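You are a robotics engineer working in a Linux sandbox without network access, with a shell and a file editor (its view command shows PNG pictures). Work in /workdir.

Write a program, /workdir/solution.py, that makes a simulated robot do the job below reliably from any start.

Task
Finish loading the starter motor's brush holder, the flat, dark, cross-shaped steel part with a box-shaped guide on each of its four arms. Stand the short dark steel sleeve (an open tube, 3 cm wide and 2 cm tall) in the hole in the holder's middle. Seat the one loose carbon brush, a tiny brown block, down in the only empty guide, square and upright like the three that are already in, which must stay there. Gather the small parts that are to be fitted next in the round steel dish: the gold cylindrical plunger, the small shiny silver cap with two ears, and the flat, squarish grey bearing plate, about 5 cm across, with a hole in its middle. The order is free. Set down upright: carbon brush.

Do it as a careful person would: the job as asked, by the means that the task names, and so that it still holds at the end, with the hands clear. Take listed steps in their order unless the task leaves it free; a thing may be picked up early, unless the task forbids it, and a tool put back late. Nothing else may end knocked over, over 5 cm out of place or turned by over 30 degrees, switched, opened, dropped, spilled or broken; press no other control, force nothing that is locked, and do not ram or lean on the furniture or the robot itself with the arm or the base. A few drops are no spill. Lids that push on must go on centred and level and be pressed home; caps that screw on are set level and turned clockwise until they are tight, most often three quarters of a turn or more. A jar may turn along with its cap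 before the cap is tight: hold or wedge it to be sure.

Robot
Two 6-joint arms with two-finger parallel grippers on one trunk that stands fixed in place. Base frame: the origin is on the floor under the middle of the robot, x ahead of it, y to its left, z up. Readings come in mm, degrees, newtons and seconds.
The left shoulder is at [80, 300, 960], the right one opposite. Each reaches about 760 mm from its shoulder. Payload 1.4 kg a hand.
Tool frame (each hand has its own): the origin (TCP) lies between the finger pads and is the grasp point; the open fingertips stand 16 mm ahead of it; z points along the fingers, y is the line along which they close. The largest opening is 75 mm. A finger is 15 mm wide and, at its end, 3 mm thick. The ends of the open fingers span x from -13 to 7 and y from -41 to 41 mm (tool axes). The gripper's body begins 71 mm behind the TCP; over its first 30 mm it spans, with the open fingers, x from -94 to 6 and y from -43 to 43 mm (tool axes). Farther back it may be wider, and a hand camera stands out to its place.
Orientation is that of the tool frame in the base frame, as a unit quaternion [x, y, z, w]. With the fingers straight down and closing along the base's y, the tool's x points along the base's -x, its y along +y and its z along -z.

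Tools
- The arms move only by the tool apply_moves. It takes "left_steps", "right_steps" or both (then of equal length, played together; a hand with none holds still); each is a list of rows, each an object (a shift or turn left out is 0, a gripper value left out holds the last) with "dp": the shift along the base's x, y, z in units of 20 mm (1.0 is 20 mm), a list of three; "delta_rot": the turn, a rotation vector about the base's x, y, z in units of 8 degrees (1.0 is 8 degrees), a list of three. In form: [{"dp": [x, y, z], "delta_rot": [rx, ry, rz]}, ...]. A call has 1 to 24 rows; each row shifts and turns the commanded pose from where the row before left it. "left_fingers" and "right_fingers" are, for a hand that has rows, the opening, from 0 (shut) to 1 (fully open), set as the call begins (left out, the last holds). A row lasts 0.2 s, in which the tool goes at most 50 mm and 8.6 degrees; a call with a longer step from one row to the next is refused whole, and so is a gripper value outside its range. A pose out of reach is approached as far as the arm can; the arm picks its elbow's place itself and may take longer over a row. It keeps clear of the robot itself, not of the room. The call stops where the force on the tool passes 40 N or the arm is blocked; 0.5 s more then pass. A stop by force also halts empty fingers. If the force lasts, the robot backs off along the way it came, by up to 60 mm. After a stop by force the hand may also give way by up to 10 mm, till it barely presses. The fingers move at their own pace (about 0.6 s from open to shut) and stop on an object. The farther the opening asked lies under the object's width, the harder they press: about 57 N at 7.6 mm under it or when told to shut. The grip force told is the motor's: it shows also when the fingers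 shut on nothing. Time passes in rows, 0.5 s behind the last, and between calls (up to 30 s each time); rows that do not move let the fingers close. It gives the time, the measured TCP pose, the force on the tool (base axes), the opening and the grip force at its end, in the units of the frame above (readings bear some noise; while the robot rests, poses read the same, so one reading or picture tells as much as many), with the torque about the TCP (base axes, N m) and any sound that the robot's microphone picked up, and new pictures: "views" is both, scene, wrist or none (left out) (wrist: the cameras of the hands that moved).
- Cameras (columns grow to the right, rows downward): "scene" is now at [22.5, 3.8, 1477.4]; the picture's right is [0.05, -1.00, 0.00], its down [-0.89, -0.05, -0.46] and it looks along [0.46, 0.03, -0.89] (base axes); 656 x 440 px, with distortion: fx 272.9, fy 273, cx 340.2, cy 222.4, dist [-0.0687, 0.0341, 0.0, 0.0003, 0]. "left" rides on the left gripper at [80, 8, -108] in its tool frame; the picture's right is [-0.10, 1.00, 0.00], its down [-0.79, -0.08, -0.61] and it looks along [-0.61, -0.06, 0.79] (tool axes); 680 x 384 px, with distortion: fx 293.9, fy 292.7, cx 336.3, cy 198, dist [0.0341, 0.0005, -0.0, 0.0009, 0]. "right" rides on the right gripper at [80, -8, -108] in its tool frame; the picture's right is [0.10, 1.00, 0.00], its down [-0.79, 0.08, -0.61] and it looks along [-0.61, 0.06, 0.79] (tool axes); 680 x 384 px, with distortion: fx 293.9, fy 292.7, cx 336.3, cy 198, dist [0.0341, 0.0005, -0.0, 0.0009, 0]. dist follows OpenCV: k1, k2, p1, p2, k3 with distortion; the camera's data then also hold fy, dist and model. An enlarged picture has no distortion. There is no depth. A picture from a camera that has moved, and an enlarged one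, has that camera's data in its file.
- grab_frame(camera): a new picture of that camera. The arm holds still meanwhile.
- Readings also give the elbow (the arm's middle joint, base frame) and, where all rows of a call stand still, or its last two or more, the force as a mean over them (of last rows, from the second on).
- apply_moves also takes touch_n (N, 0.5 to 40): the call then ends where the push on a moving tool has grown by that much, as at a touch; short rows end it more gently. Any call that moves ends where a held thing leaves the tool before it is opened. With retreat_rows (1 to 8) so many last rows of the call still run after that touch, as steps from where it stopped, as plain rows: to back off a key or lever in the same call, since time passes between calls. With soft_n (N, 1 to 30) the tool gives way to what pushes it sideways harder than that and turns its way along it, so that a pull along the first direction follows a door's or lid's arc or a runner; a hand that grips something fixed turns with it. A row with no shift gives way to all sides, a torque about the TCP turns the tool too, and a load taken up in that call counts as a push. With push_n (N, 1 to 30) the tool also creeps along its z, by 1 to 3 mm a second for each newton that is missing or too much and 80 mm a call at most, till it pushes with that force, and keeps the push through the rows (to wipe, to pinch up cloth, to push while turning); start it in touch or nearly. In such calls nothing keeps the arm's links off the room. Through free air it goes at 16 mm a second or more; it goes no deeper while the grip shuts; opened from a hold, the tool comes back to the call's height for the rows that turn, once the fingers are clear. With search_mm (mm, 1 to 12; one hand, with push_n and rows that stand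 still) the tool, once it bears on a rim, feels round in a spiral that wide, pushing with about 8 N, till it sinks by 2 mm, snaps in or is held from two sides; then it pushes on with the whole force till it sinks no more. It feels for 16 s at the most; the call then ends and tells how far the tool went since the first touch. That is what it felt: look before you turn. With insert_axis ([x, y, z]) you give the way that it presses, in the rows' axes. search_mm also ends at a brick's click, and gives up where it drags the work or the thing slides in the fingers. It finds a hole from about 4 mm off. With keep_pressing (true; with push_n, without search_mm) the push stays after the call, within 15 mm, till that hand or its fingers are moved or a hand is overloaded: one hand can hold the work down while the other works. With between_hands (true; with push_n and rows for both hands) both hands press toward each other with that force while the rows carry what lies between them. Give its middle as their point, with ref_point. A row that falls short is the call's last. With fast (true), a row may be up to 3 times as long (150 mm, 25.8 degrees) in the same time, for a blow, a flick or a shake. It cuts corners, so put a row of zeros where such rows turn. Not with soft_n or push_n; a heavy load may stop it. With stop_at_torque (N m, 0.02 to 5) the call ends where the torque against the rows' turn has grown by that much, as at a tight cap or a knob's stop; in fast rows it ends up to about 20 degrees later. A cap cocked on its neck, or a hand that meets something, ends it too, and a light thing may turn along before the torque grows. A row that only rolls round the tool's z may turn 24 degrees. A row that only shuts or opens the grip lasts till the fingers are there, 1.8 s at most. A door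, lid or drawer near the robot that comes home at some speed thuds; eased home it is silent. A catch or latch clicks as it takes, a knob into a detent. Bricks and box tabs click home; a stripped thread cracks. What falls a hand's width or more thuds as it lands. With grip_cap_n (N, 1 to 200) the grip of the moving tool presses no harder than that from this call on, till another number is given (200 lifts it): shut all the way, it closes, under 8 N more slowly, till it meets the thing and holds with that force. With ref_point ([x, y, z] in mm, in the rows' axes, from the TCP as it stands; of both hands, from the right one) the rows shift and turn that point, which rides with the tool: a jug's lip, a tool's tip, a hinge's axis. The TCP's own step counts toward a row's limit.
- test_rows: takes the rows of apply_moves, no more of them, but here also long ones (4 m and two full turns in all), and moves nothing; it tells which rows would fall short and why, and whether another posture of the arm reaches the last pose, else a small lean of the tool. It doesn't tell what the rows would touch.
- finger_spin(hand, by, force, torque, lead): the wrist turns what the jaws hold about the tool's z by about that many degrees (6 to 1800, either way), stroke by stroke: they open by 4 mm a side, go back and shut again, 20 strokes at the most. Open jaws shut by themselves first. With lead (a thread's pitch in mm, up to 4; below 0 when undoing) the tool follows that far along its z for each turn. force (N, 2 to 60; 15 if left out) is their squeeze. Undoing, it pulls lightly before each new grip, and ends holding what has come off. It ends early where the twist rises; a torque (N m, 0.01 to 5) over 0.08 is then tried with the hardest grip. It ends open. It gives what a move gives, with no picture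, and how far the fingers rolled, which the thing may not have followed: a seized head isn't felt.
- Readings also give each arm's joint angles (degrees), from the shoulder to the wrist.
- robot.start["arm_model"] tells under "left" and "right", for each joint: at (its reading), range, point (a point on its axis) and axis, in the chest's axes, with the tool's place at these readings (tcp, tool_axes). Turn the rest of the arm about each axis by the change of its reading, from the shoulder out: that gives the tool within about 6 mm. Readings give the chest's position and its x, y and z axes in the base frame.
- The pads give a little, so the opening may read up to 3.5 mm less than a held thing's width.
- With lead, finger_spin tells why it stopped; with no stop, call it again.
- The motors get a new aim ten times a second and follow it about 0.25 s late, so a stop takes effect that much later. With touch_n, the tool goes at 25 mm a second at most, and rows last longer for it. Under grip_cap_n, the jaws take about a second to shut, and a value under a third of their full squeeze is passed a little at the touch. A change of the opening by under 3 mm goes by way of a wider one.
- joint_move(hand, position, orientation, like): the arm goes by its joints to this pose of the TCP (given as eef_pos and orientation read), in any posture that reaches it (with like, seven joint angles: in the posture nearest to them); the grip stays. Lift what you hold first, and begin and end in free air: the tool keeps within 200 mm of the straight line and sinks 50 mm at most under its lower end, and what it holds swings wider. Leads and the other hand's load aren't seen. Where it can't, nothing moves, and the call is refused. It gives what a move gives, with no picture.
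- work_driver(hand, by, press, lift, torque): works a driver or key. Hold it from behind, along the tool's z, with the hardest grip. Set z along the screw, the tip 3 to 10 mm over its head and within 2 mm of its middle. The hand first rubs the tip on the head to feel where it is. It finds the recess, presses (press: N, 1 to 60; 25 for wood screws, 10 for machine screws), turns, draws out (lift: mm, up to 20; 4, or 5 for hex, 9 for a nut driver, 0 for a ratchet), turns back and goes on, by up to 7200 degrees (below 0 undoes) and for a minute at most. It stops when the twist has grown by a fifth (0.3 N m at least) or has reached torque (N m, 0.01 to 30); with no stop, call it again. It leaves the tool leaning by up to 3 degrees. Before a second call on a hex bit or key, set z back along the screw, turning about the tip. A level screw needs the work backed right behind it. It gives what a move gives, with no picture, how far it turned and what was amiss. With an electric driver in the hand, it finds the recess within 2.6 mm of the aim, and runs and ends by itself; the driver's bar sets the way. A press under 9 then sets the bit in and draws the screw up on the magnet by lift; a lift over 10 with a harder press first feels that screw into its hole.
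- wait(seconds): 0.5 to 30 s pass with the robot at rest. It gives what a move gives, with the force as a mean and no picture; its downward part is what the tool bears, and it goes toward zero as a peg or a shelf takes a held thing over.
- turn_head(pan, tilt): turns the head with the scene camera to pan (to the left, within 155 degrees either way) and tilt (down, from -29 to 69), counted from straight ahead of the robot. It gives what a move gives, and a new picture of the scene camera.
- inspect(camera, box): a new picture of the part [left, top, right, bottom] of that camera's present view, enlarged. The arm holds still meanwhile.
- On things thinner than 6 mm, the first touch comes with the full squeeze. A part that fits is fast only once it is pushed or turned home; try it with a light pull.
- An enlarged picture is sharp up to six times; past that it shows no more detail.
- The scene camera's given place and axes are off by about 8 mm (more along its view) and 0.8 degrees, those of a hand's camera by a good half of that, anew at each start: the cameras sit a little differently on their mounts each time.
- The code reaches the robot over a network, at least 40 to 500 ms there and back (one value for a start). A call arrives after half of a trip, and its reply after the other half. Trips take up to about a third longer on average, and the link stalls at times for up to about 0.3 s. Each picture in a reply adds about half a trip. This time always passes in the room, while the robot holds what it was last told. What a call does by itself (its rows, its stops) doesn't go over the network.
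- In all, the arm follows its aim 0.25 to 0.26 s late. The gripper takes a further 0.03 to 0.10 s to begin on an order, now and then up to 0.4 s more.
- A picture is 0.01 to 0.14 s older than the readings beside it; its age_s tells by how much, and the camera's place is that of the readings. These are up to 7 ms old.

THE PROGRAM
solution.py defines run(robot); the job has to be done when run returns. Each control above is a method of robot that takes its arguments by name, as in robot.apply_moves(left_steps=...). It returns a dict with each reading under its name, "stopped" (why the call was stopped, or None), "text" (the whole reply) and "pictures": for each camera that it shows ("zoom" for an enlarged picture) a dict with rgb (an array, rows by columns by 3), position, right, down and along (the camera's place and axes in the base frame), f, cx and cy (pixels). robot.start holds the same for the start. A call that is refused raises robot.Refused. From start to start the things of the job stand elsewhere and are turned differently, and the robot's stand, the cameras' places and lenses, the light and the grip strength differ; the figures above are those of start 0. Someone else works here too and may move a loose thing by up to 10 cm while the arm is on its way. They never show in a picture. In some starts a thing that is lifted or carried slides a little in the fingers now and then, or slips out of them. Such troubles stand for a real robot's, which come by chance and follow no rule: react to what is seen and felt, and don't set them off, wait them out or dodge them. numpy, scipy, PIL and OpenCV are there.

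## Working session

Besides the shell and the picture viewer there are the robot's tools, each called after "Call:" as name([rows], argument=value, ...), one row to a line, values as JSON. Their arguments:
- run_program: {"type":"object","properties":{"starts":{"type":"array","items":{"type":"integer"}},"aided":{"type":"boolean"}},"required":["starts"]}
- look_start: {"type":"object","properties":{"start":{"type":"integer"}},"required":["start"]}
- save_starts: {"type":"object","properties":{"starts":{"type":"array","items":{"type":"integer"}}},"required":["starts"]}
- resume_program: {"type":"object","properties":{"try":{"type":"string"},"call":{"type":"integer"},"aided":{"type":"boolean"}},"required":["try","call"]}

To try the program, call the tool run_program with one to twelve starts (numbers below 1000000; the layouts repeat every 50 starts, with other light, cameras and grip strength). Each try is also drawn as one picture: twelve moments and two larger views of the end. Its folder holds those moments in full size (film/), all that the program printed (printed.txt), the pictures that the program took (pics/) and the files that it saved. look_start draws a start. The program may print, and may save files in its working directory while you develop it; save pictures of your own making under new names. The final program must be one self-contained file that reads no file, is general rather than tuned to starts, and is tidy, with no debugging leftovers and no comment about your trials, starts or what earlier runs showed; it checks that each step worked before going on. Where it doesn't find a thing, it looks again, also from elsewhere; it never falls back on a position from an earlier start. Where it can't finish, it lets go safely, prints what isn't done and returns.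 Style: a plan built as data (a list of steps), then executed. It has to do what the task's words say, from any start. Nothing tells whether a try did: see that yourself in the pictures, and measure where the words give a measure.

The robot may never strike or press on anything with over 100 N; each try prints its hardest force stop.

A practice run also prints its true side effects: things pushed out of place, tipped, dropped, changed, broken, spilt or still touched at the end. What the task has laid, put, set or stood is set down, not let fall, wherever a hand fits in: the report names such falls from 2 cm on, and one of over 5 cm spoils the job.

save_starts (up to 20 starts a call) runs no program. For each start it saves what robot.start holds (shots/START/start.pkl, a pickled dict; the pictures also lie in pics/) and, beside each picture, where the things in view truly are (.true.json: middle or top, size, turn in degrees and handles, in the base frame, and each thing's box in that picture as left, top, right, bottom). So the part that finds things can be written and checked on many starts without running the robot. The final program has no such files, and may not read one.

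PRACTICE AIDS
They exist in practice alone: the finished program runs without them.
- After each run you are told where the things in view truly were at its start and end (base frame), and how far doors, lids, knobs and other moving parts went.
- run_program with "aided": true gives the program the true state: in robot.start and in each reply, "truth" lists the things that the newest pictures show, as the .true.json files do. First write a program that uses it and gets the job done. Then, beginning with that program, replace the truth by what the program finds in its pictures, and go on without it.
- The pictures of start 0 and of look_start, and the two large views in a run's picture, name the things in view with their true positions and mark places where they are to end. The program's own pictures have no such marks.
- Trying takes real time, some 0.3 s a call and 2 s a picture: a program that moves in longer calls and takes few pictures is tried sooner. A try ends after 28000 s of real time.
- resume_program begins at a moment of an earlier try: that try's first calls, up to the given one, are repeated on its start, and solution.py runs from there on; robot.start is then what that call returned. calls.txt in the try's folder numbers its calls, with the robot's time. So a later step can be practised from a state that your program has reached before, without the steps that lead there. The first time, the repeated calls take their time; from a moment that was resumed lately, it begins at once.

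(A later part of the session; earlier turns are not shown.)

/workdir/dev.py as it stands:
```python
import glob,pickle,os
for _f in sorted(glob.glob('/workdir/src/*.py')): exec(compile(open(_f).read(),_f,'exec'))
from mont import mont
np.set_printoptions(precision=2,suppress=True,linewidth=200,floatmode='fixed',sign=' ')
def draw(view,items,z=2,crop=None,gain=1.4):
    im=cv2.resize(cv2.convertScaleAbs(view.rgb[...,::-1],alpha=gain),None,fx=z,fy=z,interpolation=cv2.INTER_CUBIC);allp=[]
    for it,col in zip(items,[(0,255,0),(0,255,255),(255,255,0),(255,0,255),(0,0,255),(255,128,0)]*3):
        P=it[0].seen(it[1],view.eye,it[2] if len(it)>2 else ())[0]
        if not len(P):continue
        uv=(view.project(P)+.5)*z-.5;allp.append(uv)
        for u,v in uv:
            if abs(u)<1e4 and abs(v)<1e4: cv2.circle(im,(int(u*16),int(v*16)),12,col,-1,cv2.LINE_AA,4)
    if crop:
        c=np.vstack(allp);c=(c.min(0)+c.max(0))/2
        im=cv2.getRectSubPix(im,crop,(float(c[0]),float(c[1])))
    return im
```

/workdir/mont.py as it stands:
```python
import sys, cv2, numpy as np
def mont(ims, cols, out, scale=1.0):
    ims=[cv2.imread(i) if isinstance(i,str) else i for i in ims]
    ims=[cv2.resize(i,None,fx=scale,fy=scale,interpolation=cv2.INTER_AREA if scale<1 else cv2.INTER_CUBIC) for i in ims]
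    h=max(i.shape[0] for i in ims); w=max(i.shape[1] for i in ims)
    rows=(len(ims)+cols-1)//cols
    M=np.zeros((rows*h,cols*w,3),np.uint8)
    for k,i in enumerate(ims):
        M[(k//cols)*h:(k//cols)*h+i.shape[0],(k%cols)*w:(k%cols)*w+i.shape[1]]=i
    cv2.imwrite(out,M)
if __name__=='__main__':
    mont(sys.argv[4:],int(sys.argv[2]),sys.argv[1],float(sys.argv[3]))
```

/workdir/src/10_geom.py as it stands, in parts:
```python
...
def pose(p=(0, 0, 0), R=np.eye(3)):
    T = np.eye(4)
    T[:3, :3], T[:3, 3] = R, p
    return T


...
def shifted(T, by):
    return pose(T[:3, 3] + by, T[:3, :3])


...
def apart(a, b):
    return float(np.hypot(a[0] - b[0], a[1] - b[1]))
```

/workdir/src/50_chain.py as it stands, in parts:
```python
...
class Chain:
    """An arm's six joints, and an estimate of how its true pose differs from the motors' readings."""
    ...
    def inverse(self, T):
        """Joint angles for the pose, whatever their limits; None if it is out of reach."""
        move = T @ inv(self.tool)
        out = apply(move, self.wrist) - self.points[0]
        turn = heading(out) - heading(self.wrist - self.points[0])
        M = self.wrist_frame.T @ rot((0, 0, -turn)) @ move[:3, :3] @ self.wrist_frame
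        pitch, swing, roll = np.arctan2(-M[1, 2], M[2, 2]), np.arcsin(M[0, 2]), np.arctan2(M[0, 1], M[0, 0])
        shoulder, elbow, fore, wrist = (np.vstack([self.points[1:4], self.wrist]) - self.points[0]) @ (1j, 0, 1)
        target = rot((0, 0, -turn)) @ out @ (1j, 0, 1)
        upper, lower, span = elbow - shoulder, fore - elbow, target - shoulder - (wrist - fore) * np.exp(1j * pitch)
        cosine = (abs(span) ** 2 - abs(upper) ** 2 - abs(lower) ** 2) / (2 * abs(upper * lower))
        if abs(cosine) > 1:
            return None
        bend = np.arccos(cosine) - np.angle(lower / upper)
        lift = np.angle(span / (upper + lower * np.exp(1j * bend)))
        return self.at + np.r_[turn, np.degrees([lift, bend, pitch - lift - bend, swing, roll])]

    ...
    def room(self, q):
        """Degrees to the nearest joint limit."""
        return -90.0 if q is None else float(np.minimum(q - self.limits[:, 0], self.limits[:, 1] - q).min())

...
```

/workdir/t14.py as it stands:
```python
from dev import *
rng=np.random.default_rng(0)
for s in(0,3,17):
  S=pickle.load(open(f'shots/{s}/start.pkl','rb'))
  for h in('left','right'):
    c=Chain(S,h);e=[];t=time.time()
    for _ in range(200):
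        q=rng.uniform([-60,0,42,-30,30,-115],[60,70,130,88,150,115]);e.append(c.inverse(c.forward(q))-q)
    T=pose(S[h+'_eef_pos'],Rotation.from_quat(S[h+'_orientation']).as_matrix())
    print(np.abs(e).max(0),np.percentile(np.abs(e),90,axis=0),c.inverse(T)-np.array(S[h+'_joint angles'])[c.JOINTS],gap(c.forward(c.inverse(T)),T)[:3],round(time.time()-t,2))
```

```bash
cd /workdir && python -c "
from dev import *
S=pickle.load(open('shots/0/start.pkl','rb'))
for h in ('left','right'):
    m=S['arm_model'][h]
    for k in m: print(h,k,np.array(m[k]))
    c=Chain(S,h);print(c.axes,c.points,c.wrist_frame)
print(S.keys())
"; python t14.py; cat mkds.py; cat t13.py; cat base.py
```

```text
left at [-0.26  5.09  0.00 87.69 88.11 89.52 -0.33]
left range [[-148.00  173.00]
 [ -88.00  118.00]
 [   0.00    0.00]
 [   2.00  175.00]
 [ -88.00   88.00]
 [   2.00  178.00]
 [-118.00  118.00]]
left point [[ 60.00 300.00 -40.90]
 [ 80.00 300.10   0.00]
 [ 80.00 300.10   0.00]
 [103.40 300.20 263.00]
 [351.10 301.30 311.00]
 [389.40 301.50 236.40]
 [349.30 301.00 201.70]]
left axis [[ 0.00  0.00 -1.00]
 [-0.00  1.00  0.00]
 [ 0.00  0.00  0.00]
 [-0.00  1.00  0.00]
 [-0.00  1.00  0.00]
 [ 1.00  0.00 -0.02]
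 [ 0.02  0.01  1.00]]
left slides [False False False False False False False]
left tcp [ 303.30  300.00   71.40]
left tool_axes [[-1.00  0.00  0.02]
 [ 0.00  1.00 -0.01]
 [-0.02 -0.01 -1.00]]
[[ 0.00  0.00 -1.00]
 [ 0.00  1.00  0.00]
 [ 0.00  1.00  0.00]
 [ 0.00  1.00  0.00]
 [ 1.00 -0.00 -0.02]
 [ 0.02 -0.00  1.00]] [[   59.86   300.19   919.20]
 [   79.86   300.19   960.10]
 [  103.26   300.18  1223.10]
 [  350.96   300.11  1271.10]
 [  389.26   300.13  1196.50]
 [  349.16   300.11  1161.80]] [[ 0.00  1.00 -0.02]
 [ 1.00 -0.00  0.00]
 [ 0.00 -0.02 -1.00]]
right at [ 39.49   8.08   0.00  84.02  87.96  90.21  39.39]
right range [[-148.00  173.00]
 [ -88.00  118.00]
 [   0.00    0.00]
 [   2.00  175.00]
 [ -88.00   88.00]
 [   2.00  178.00]
 [-118.00  118.00]]
right point [[  60.00 -300.00  -40.90]
 [  75.40 -287.30    0.00]
 [  75.40 -287.30    0.00]
 [ 104.10 -263.70  261.40]
 [ 294.70 -106.50  312.30]
 [ 325.10  -81.50  238.30]
 [ 294.70 -106.70  203.00]]
right axis [[ 0.00  0.00  1.00]
 [-0.64  0.77  0.00]
 [ 0.00  0.00  0.00]
 [-0.64  0.77  0.00]
 [-0.64  0.77  0.00]
 [-0.77 -0.64  0.00]
 [ 0.00 -0.00 -1.00]]
right slides [False False False False False False False]
right tcp [ 250.90 -107.30   72.00]
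right tool_axes [[-1.00 -0.00 -0.00]
 [-0.00  1.00 -0.00]
 [ 0.00 -0.00 -1.00]]
[[ 0.00  0.00  1.00]
 [ 0.00  1.00  0.00]
 [ 0.00  1.00  0.00]
 [ 0.00  1.00  0.00]
 [-1.00  0.00  0.00]
 [-0.00 -0.00 -1.00]] [[  59.74 -299.81  919.20]
 [  79.70 -299.81  960.10]
 [ 116.86 -299.85 1221.50]
 [ 363.92 -299.80 1272.40]
 [ 403.28 -299.85 1198.40]
 [ 363.79 -299.82 1163.10]] [[ 0.00 -1.00  0.00]
 [ 1.00  0.00  0.00]
 [-0.00  0.00  1.00]]
dict_keys(['stopped', 'text', 'clock', 'left_eef_pos', 'left_orientation', 'left_contact_force', 'left_ft_torque', 'left_gripper_width', 'left_grip_force', 'left_joint angles', 'left_elbow', 'right_eef_pos', 'right_orientation', 'right_contact_force', 'right_ft_torque', 'right_gripper_width', 'right_grip_force', 'right_joint angles', 'right_elbow', 'chest position', 'chest axes', 'head pan, tilt', 'pictures', 'arm_model'])
[ 118.56    0.01    0.02    0.03    0.01    0.02] [ 104.87    0.00    0.01    0.01    0.00    0.01] [ 0.47  0.06 -0.06  0.01  0.04  0.02] [-0.01 -1.49  0.00] 0.04
[ 0.00  0.01  0.01  0.01  0.00  0.01] [ 0.00  0.00  0.01  0.01  0.00  0.00] [-0.03  0.02  0.02 -0.08  0.05 -0.06] [ 0.00 -0.00 -0.00] 0.04
[ 119.75    0.01    0.02    0.02    0.01    0.01] [ 108.39    0.01    0.01    0.01    0.01    0.01] [-0.64 -0.01 -0.03  0.03 -0.02  0.08] [ 0.00  3.98 -0.00] 0.05
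[ 0.00  0.00  0.01  0.01  0.01  0.01] [ 0.00  0.00  0.00  0.00  0.00  0.00] [-0.04  0.01 -0.12  0.02 -0.06 -0.07] [ 0.00  0.00 -0.00] 0.05
[ 119.98    0.00    0.01    0.01    0.00    0.01] [ 102.80    0.00    0.00    0.00    0.00    0.00] [-45.97  -0.01  -0.06  -0.00   0.01  -0.00] [  12.21  184.60    0.00] 0.05
[ 0.00  0.01  0.01  0.02  0.01  0.01] [ 0.00  0.00  0.01  0.01  0.00  0.01] [ 0.00  0.14 -0.11  0.12  0.05  0.03] [-0.00  0.00 -0.00] 0.05
from dev import *
import sys
exec(open('shp.py').read())
def mount_of(mount,vs):
    (v,w),(v2,w2)=vs
    for x in(v,v2):x.T=mount
    s=fingers(w);ray=unit(np.array([7,0,10])-v.eye);a1=unit(np.cross(ray,[0,1,0]));a2=np.cross(ray,a1);AX=np.array([a1,a2,ray]).T
    f=max([fit_shape(v,s,pose(a*a1+b*a2),(6,6,.5,.01,.01,.01),[2.5,1.5,1,.7,.5],prior=np.eye(4),axes=AX) for a in range(-12,13,3) for b in range(-12,13,3)],key=lambda f:f.score)
    ray=unit(f.p+[7,0,10]-v.eye);s=fingers(w2)
    f=max([fit_shape(v2,s,pose(f.p+c*ray),(1,1,6,.01,.01,.01),[1.5,1,.7,.5],axes=AX) for c in range(-21,22,3)],key=lambda f:f.score)
    return shifted(mount,-f.p)
def headcal(V,tr):
    t=tr['brush holder'];s=holder();v=min(V,key=lambda v:np.abs((v.project(t['centre'])-np.array(v.size)/2)/v.size).max())
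    c=sweep(v,s,[pose(R=rot((0,0,-90+a))) for a in(-3,0,3)],t['centre'],30,1.2)
    f=fit_shape(v,s,c[0][1],(5,5,.01,.01,.01,5),[2,1.5,1,1,.7])
    g=fit_shape(v,s,f.T,(20,20,15,1,1,5),[1.5,1,1,1,.7,.7,.7,.7])
    E=on_bench(*t['centre'][:2],-90)@inv(g.T)
    for v in V:v.T=E@v.told
DS=[];OBS=[]
for d in ['006_start0','007_start5','007_start18','007_start28']:
    L=pickle.load(open(f'runs/{d}/log.pkl','rb'));S=L[0][1]
    Lm=L if d[:3]!='006' else pickle.load(open('runs/003_start0/log.pkl','rb'))
    truth={}
    for t,r in L[::-1]:
        for x in r.get('truth') or []:truth[x['name']]=x
    V=[View(r['pictures']['zoom']) for t,r in Lm if t=='zs'];headcal(V,truth);M=BenchMap(V)
    C={h:Chain(S,h) for h in('left','right')};tp=lambda st,h:pose(st[h+'_eef_pos'],Rotation.from_quat(st[h+'_orientation']).as_matrix())
    M0={h:inv(tp(S,h))@View(S['pictures'][h]).told for h in C};MT=dict(M0)
    st={};fw={h:[] for h in C}
    for tag,r in L:
        st.update(r)
        if tag=='frame':h=list(r['pictures'])[0]
        if tag=='fw' and st[h+'_gripper_width']>15:fw[h].append((View(r['pictures']['zoom']),st[h+'_gripper_width']))
    for h in C:
        if d[:3]=='007':MT[h]=mount_of(M0[h],fw[h])
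    if d[:3]=='006':MT['right']=shifted(M0['right'],[7.3,2.8,-3.6])
    for n,(tag,r) in enumerate(L):
        st.update(r)
        if tag=='frame':
            h=list(r['pictures'])[0]
            if h=='scene':continue
            c=C[h];v=View(r['pictures'][h]);q=c.inverse(v.told@inv(M0[h]),np.array(st[h+'_joint angles'])[c.JOINTS]);T=c.true_pose(q);v.T=T@MT[h]
            mask=np.zeros(v.size[::-1],np.uint8);mask[5:175,8:-8]=1
            for x in truth.values():
                if 'size' in x and 'centre' in x and x['name'] in FN:
                    rr=max(x['size'][:2])/2+4;a=np.radians(np.arange(0,360,20));P=np.vstack([np.c_[x['centre'][0]+rr*np.cos(a),x['centre'][1]+rr*np.sin(a),z+0*a] for z in x['foot_top_z']])
                    P=P[apply(inv(v.T),P)[:,2]>10]
                    if len(P)>2:cv2.fillConvexPoly(mask,cv2.convexHull(np.clip(v.project(P),-5e3,5e3).astype(np.int32)),0)
            t=time.time();o=M.locate(v,mask,T[:3,3],c.covariance(q));ok=o is not None
            if ok:
                c.learn(q,nudged(T,o[0]),o[1]);OBS.append((d,h,q,nudged(T,o[0]),o[1]))
            if d[4:] in sys.argv[1:] or not ok:print(d[4:],n,h[0],L[n+1][0][-6:],*( (gap(c.true_pose(q),T),np.round(M.stats),np.sqrt(np.diag(np.linalg.inv(o[1])))[2:5]) if ok else ('FAIL',)),round(time.time()-t,1))
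        elif 'zoom' in (r.get('pictures') or {}) and tag not in('zs','fs'):
            v=View(r['pictures']['zoom']);q=c.inverse(v.told@inv(M0[h]),q);tool=c.true_pose(q)
            DS.append(dict(run=d,tag=tag,pic=r['pictures']['zoom'],E=tool@MT[h]@inv(v.told),ok=ok,hand=h,tool=tool,truth=truth.get(tag),width=st[h+'_gripper_width'],q=q))
    for h in C:print(d,h,C[h].error)
pickle.dump(DS,open('ds2.pkl','wb'));pickle.dump(OBS,open('obs.pkl','wb'))
from dev import *
import sys
src=open('mkds.py').read();holder=holder_shape;exec(src[src.index('def headcal'):src.index('DS=[]')])
NM=dict(zip(KINDS,['brush holder','steel parts dish','solenoid plunger','bearing plate','shaft cap','keeper sleeve','worn carbon brush']))
for d in ['008_start0','007_start5','007_start18','007_start28','008_start23']:
    L=pickle.load(open(f'runs/{d}/log.pkl','rb'));V=[View(r['pictures']['zoom']) for t,r in L if t=='zs'];tr={}
    for t,r in L[::-1]:
        for x in r.get('truth') or []:tr[x['name']]=x
    headcal(V,tr);print(d)
    C=[(x,y) for x,ys in((390,(-375,-125,125,375)),(590,(-400,-133,133,400))) for y in ys]
    for k in KINDS:
        t=time.time();F=[]
        for v,c in zip(V,C):
            for dx,dy in product((-50,50),(-65,65)):F+=recognise(v,k,(c[0]+dx,c[1]+dy),70,count=4 if k is BRUSH else 2)
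        F.sort(key=lambda f:-f.score*f.tint);c=tr[NM[k]]['centre']
        g=[f for f in F if apart(f.p,c)<6];b=[f for f in F if apart(f.p,c)>12]
        S=lambda f:f'{f.score:.2f}*{f.tint:.2f} L{f.shown:.0f}'
        print(f'  {k.name:14s}',S(g[0])+f' {g[0].p[:2]-c[:2]} yaw{wrap(g[0].yaw-tr[NM[k]]["yaw"]):.0f}' if g else 'MISS','|',*[S(f)+f' @{f.p[0]:.0f},{f.p[1]:.0f}' for f in b[:2]],f'{time.time()-t:.1f}s')
import numpy as np, pickle
from scipy.spatial.transform import Rotation as Rot
LOG=[]
DOWN=np.diag([-1,1,-1.])
def ori(az=0,lean=0,yaw=0):
    return Rot.from_euler('ZYZ',[az,-lean,yaw],degrees=True).as_matrix()@DOWN
def proj(c,p):
    d=np.array(p)-c['position']
    return c['cx']+c['f']*d@c['right']/(d@c['along']),c['cy']+c['f']*d@c['down']/(d@c['along'])
class B:
    def __init__(s,robot):
        s.r=robot;s.st={};s.truth={};s.cmd={};s.cam={}
        s.upd(robot.start,'start')
        for h in('left','right'): s.cmd[h]=s.pose(h)
    def pose(s,h): return np.array(s.st[h+'_eef_pos']),Rot.from_quat(s.st[h+'_orientation']).as_matrix()
    def upd(s,r,tag):
        s.st.update(r)
        for t in r.get('truth',[]) or []: s.truth[t['name']]=t
        for k,c in (r.get('pictures') or {}).items(): s.cam[k]=c
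        r=dict(r); r['cmd']=dict(s.cmd)
        LOG.append((tag,r));return r
    def path(s,h,poses,tag='move',step=40,**kw):
        rows=[];p0,R0=s.cmd[h]
        for p,R in poses:
            p=np.array(p,float);d=p-p0; rv=np.degrees(Rot.from_matrix(R@R0.T).as_rotvec())
            n=int(max(1,np.ceil(np.linalg.norm(d)/step),np.ceil(np.linalg.norm(rv)/8)))
            rows+=[{'dp':list(d/n/20),'delta_rot':list(rv/n/8)}]*n
            p0,R0=p,R
        s.cmd[h]=(p0,R0)
        if 'fingers' in kw: kw[h+'_fingers']=kw.pop('fingers')
        kw.setdefault('views','none')
        for i in range(0,len(rows),24):
            r=s.upd(s.r.apply_moves(**{h+'_steps':rows[i:i+24]},**kw),tag)
        return r
    def goto(s,h,p,R,**kw): return s.path(h,[(p,R)],**kw)
    def err(s,h):
        p,R=s.pose(h);pc,Rc=s.cmd[h]
        return np.round(p-pc,1),np.round(np.degrees(Rot.from_matrix(R@Rc.T).as_rotvec()),2)
    def zoom(s,cam,uv,z,tag='zoom'):
        W,H=(656,440) if cam=='scene' else (680,384)
        w,h=W/z/2,H/z/2;u=np.clip(uv[0],w,W-w);v=np.clip(uv[1],h,H-h)
        return s.upd(s.r.inspect(camera=cam,box=[int(round(x)) for x in(u-w,v-h,u+w,v+h)]),tag)
    def save(s): pickle.dump(LOG,open('log.pkl','wb'))
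```

```bash
cd /workdir && sed -i 's/return self.at + np.r_\[turn, np.degrees/return self.at + np.r_[turn * np.sign(self.axes[0, 2]), np.degrees/' src/50_chain.py && python t14.py | cut -c1-150 && python -c "
from dev import *
L=pickle.load(open('runs/007_start5/log.pkl','rb'))
ims=[r['pictures'][k]['rgb'][...,::-1] for t,r in L if t=='side' for k in (r.get('pictures') or {})]
print(len(ims),[t for t,r in L][:60])
S=pickle.load(open('shots/17/start.pkl','rb'))
ims=ims[:2]+[S['pictures'][k]['rgb'][...,::-1] for k in ('scene','right')]
ims=[cv2.resize(i,(680,int(680*i.shape[0]/i.shape[1]))) for i in ims]
ims=[cv2.copyMakeBorder(i,0,460-i.shape[0],0,0,0) for i in ims]
cv2.imwrite('v/a.png',np.vstack([np.hstack(ims[:2]),np.hstack(ims[-2:])]))
"
```

```text
[ 0.00  0.01  0.02  0.03  0.01  0.02] [ 0.00  0.00  0.01  0.01  0.00  0.01] [ 0.13  0.06 -0.06  0.01  0.04  0.02] [-0.00  0.00  0.00] 0.04
[ 0.00  0.01  0.01  0.01  0.00  0.01] [ 0.00  0.00  0.01  0.01  0.00  0.00] [-0.03  0.02  0.02 -0.08  0.05 -0.06] [ 0.00 -0.00 -0.00] 0.04
[ 0.00  0.01  0.02  0.02  0.01  0.01] [ 0.00  0.01  0.01  0.01  0.01  0.01] [ 0.04 -0.01 -0.03  0.03 -0.02  0.08] [-0.00 -0.00 -0.00] 0.04
[ 0.00  0.00  0.01  0.01  0.01  0.01] [ 0.00  0.00  0.00  0.00  0.00  0.00] [-0.04  0.01 -0.12  0.02 -0.06 -0.07] [ 0.00  0.00 -0.00] 0.04
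[ 0.00  0.00  0.01  0.01  0.00  0.01] [ 0.00  0.00  0.00  0.00  0.00  0.00] [-0.03 -0.01 -0.06 -0.00  0.01 -0.00] [-0.00 -0.00  0.00] 0.05
[ 0.00  0.01  0.01  0.02  0.01  0.01] [ 0.00  0.00  0.01  0.01  0.00  0.01] [ 0.00  0.14 -0.11  0.12  0.05  0.03] [-0.00  0.00 -0.00] 0.04
2 ['start', 'move', 'move', 'head', 'zs', 'zs', 'zs', 'zs', 'zs', 'zs', 'zs', 'zs', 'move', 'move', 'frame', 'side', 'move', 'move', 'frame', 'side', 'move', 'move', 'move', 'frame', 'fw', 'move', 'frame', 'fw', 'move', 'frame', 'fw', 'move', 'move', 'frame', 'fw', 'move', 'frame', 'fw', 'move', 'frame', 'fw', 'move', 'frame', 'brush holder', 'move', 'frame', 'brush holder', 'move', 'frame', 'brush holder', 'move', 'move', 'frame', 'worn carbon brush', 'move', 'frame', 'worn carbon brush', 'move', 'frame', 'worn carbon brush']
```

View /workdir/v/a.png

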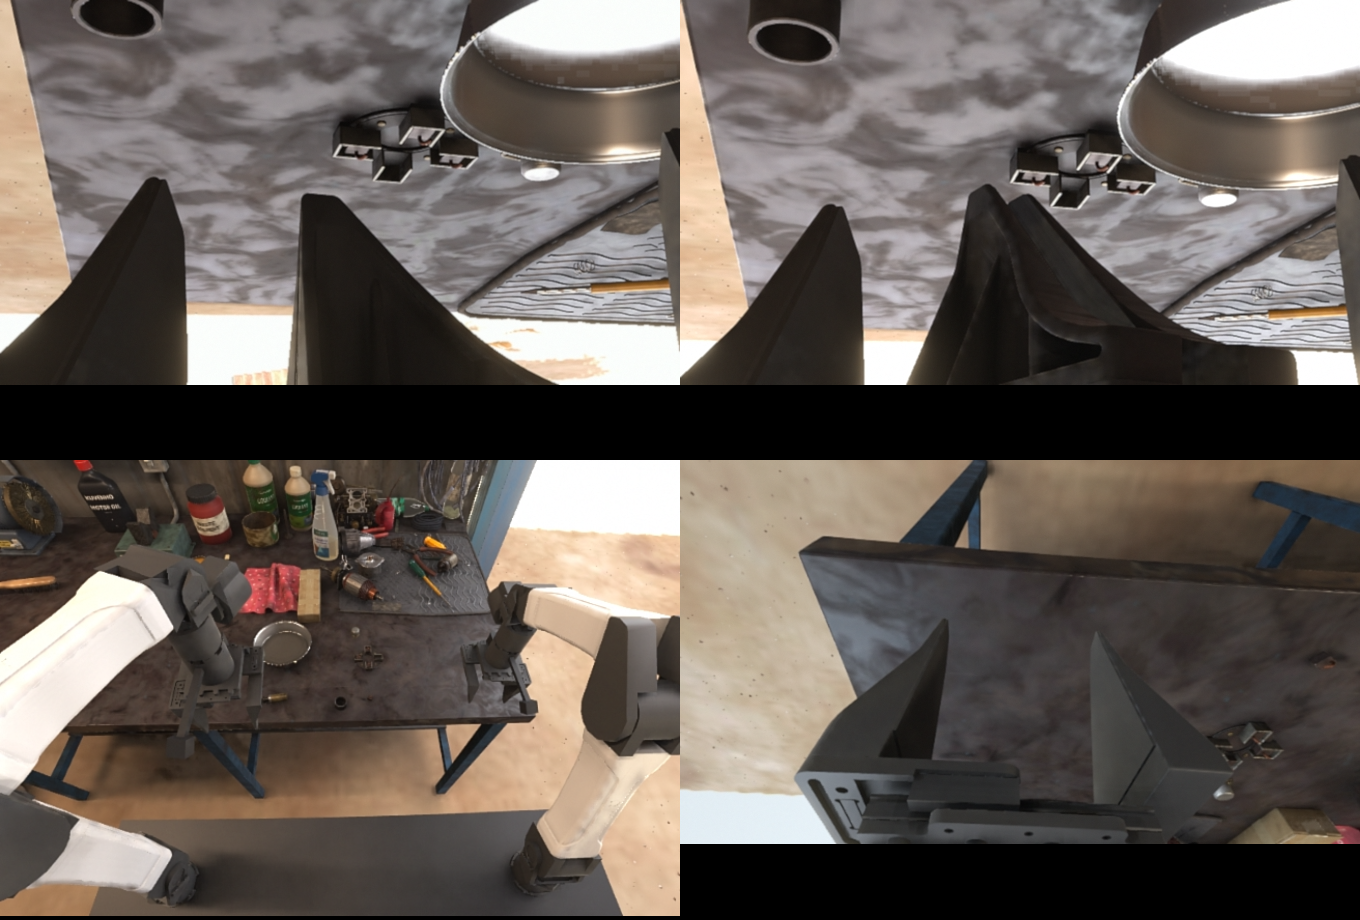

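```bash
cd /workdir && cat > t15.py <<'E'
from dev import *
S=pickle.load(open('shots/0/start.pkl','rb'));c=Chain(S,'right');cl=Chain(S,'left')
def ori(h,l): return rot((0,0,h-90))@rot((0,-l,0))@np.diag([-1,1,-1.])
for x,y in ((470,-150),(470,-50),(520,-100),(570,-150),(570,-50)):
  for h,l in ((0,-30),(0,-15),(90,10),(90,30),(45,0),(45,20)):
    T=pose((x,y-26,830),ori(h,l));q=c.inverse(T);t=c.inverse(shifted(T,(0,0,20)))
    if q is not None and t is not None and c.room(q)>0: print(x,y,h,l,q,t-q)
D=[]
for s in range(30):
    tr=pickle.load(open(f'shots/{s}/start.pkl','rb'))
    import json
    J=json.load(open(glob.glob(f'shots/{s}/pics/*scene.true.json')[0]))
    J=J if isinstance(J,list) else J.get('things',J)
    D.append({x['name']:x['centre'][:2] for x in J if 'centre' in x})
for n in ('steel parts dish','bearing plate','solenoid plunger','shaft cap','keeper sleeve','worn carbon brush'):
    print(n,'L',sorted(int(apart(d[n],(60,300))) for d in D if n in d)[::3],'R',sorted(int(apart(d[n],(60,-300))) for d in D if n in d)[::3],'min',max(min(int(apart(d[n],(60,s))) for s in(300,-300)) for d in D if n in d))
E
python t15.py
```

```text
470 -150 0 -30 [  0.36  41.51  93.73  44.54  60.00  90.40] [ 0.00 -2.19 -1.33  3.52  0.00  0.00]
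470 -150 0 -15 [  5.33  38.63  91.77  48.17  75.07  95.51] [ 0.00 -1.87 -1.82  3.69  0.00  0.00]
470 -150 90 10 [ 16.26  40.86  82.68  46.85  92.78  16.02] [ 0.00 -1.44 -2.31  3.75  0.00  0.00]
470 -150 90 30 [  18.74   26.42  109.84   15.06   99.23   16.36] [ 0.00 -2.21 -1.91  4.12  0.00  0.00]
470 -150 45 0 [ 11.87  45.94  74.73  59.33  90.00  56.86] [ 0.00 -1.31 -2.39  3.70  0.00  0.00]
470 -150 45 20 [  18.66   36.54   90.04   44.24  107.85   62.20] [ 0.00 -1.60 -2.21  3.81  0.00  0.00]
470 -50 0 -30 [  14.04   42.09   92.87   37.06   60.98  106.09] [ 0.00 -2.18 -1.32  3.50  0.00  0.00]
470 -50 0 -15 [  18.63   41.98   85.96   47.16   75.80  109.22] [ 0.00 -1.75 -1.87  3.61  0.00  0.00]
470 -50 90 10 [ 27.79  50.09  66.24  54.80  94.64  27.42] [ 0.00 -1.04 -2.75  3.78  0.00  0.00]
470 -50 90 30 [  31.51   34.85   95.85   23.08  105.14   27.95] [ 0.00 -1.86 -1.95  3.82  0.00  0.00]
470 -50 45 0 [ 23.59  53.96  60.10  65.94  90.00  68.58] [ 0.00 -0.90 -2.93  3.83  0.00  0.00]
470 -50 45 20 [  30.46   46.94   71.83   56.00  109.33   74.56] [ 0.00 -1.18 -2.57  3.75  0.00  0.00]
520 -100 0 -30 [  6.52  51.43  75.39  49.43  60.21  97.50] [ 0.00 -1.81 -1.49  3.31  0.00  0.00]
520 -100 0 -15 [  10.86   50.60   70.34   56.17   75.27  101.22] [ 0.00 -1.40 -2.15  3.55  0.00  0.00]
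520 -100 90 10 [ 20.12  57.52  52.47  60.60  93.42  19.82] [ 0.00 -0.53 -3.56  4.09  0.00  0.00]
520 -100 90 30 [  22.72   38.88   89.29   23.78  101.13   19.92] [ 0.00 -1.73 -1.98  3.71  0.00  0.00]
520 -100 45 20 [  22.36   51.97   62.77   57.27  108.40   66.06] [ 0.00 -0.93 -2.90  3.83  0.00  0.00]
570 -150 0 -30 [  0.29  66.04  47.12  66.67  60.00  90.32] [ 0.00 -1.09 -2.45  3.54  0.00  0.00]
570 -150 0 -15 [  4.29  64.75  43.44  70.66  75.04  94.43] [ 0.00 -0.38 -3.81  4.19  0.00  0.00]
570 -150 90 30 [ 14.91  45.37  78.06  27.41  97.38  12.98] [ 0.00 -1.49 -2.13  3.62  0.00  0.00]
570 -150 45 20 [  15.11   61.51   44.95   63.26  107.25   58.54] [ 0.00 -0.07 -4.40  4.48  0.00  0.00]
570 -50 0 -30 [  11.37   66.89   45.56   61.06   60.65  103.06] [ 0.00 -1.03 -2.55  3.58  0.00  0.00]
570 -50 90 30 [  25.70   54.60   60.91   37.01  102.52   22.61] [ 0.00 -1.04 -2.68  3.72  0.00  0.00]
steel parts dish L [355, 474, 501, 517, 531, 543, 547, 547, 567, 579] R [545, 578, 609, 618, 648, 648, 657, 680, 703, 718] min 594
bearing plate L [269, 316, 344, 372, 384, 394, 411, 437, 453, 505] R [609, 628, 654, 669, 685, 702, 739, 763, 784, 802] min 531
solenoid plunger L [293, 317, 335, 341, 364, 395, 406, 415, 430, 495] R [453, 495, 518, 536, 552, 568, 585, 613, 630, 679] min 496
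shaft cap L [471, 568, 569, 605, 639, 654, 673, 688, 712, 714] R [476, 503, 518, 547, 563, 575, 596, 604, 626, 648] min 667
keeper sleeve L [361, 410, 436, 458, 467, 480, 506, 529, 542, 582] R [368, 409, 416, 425, 428, 453, 465, 494, 527, 581] min 581
worn carbon brush L [507, 556, 631, 661, 688, 702, 720, 727, 735, 789] R [268, 307, 348, 390, 419, 432, 463, 489, 519, 546] min 550
```

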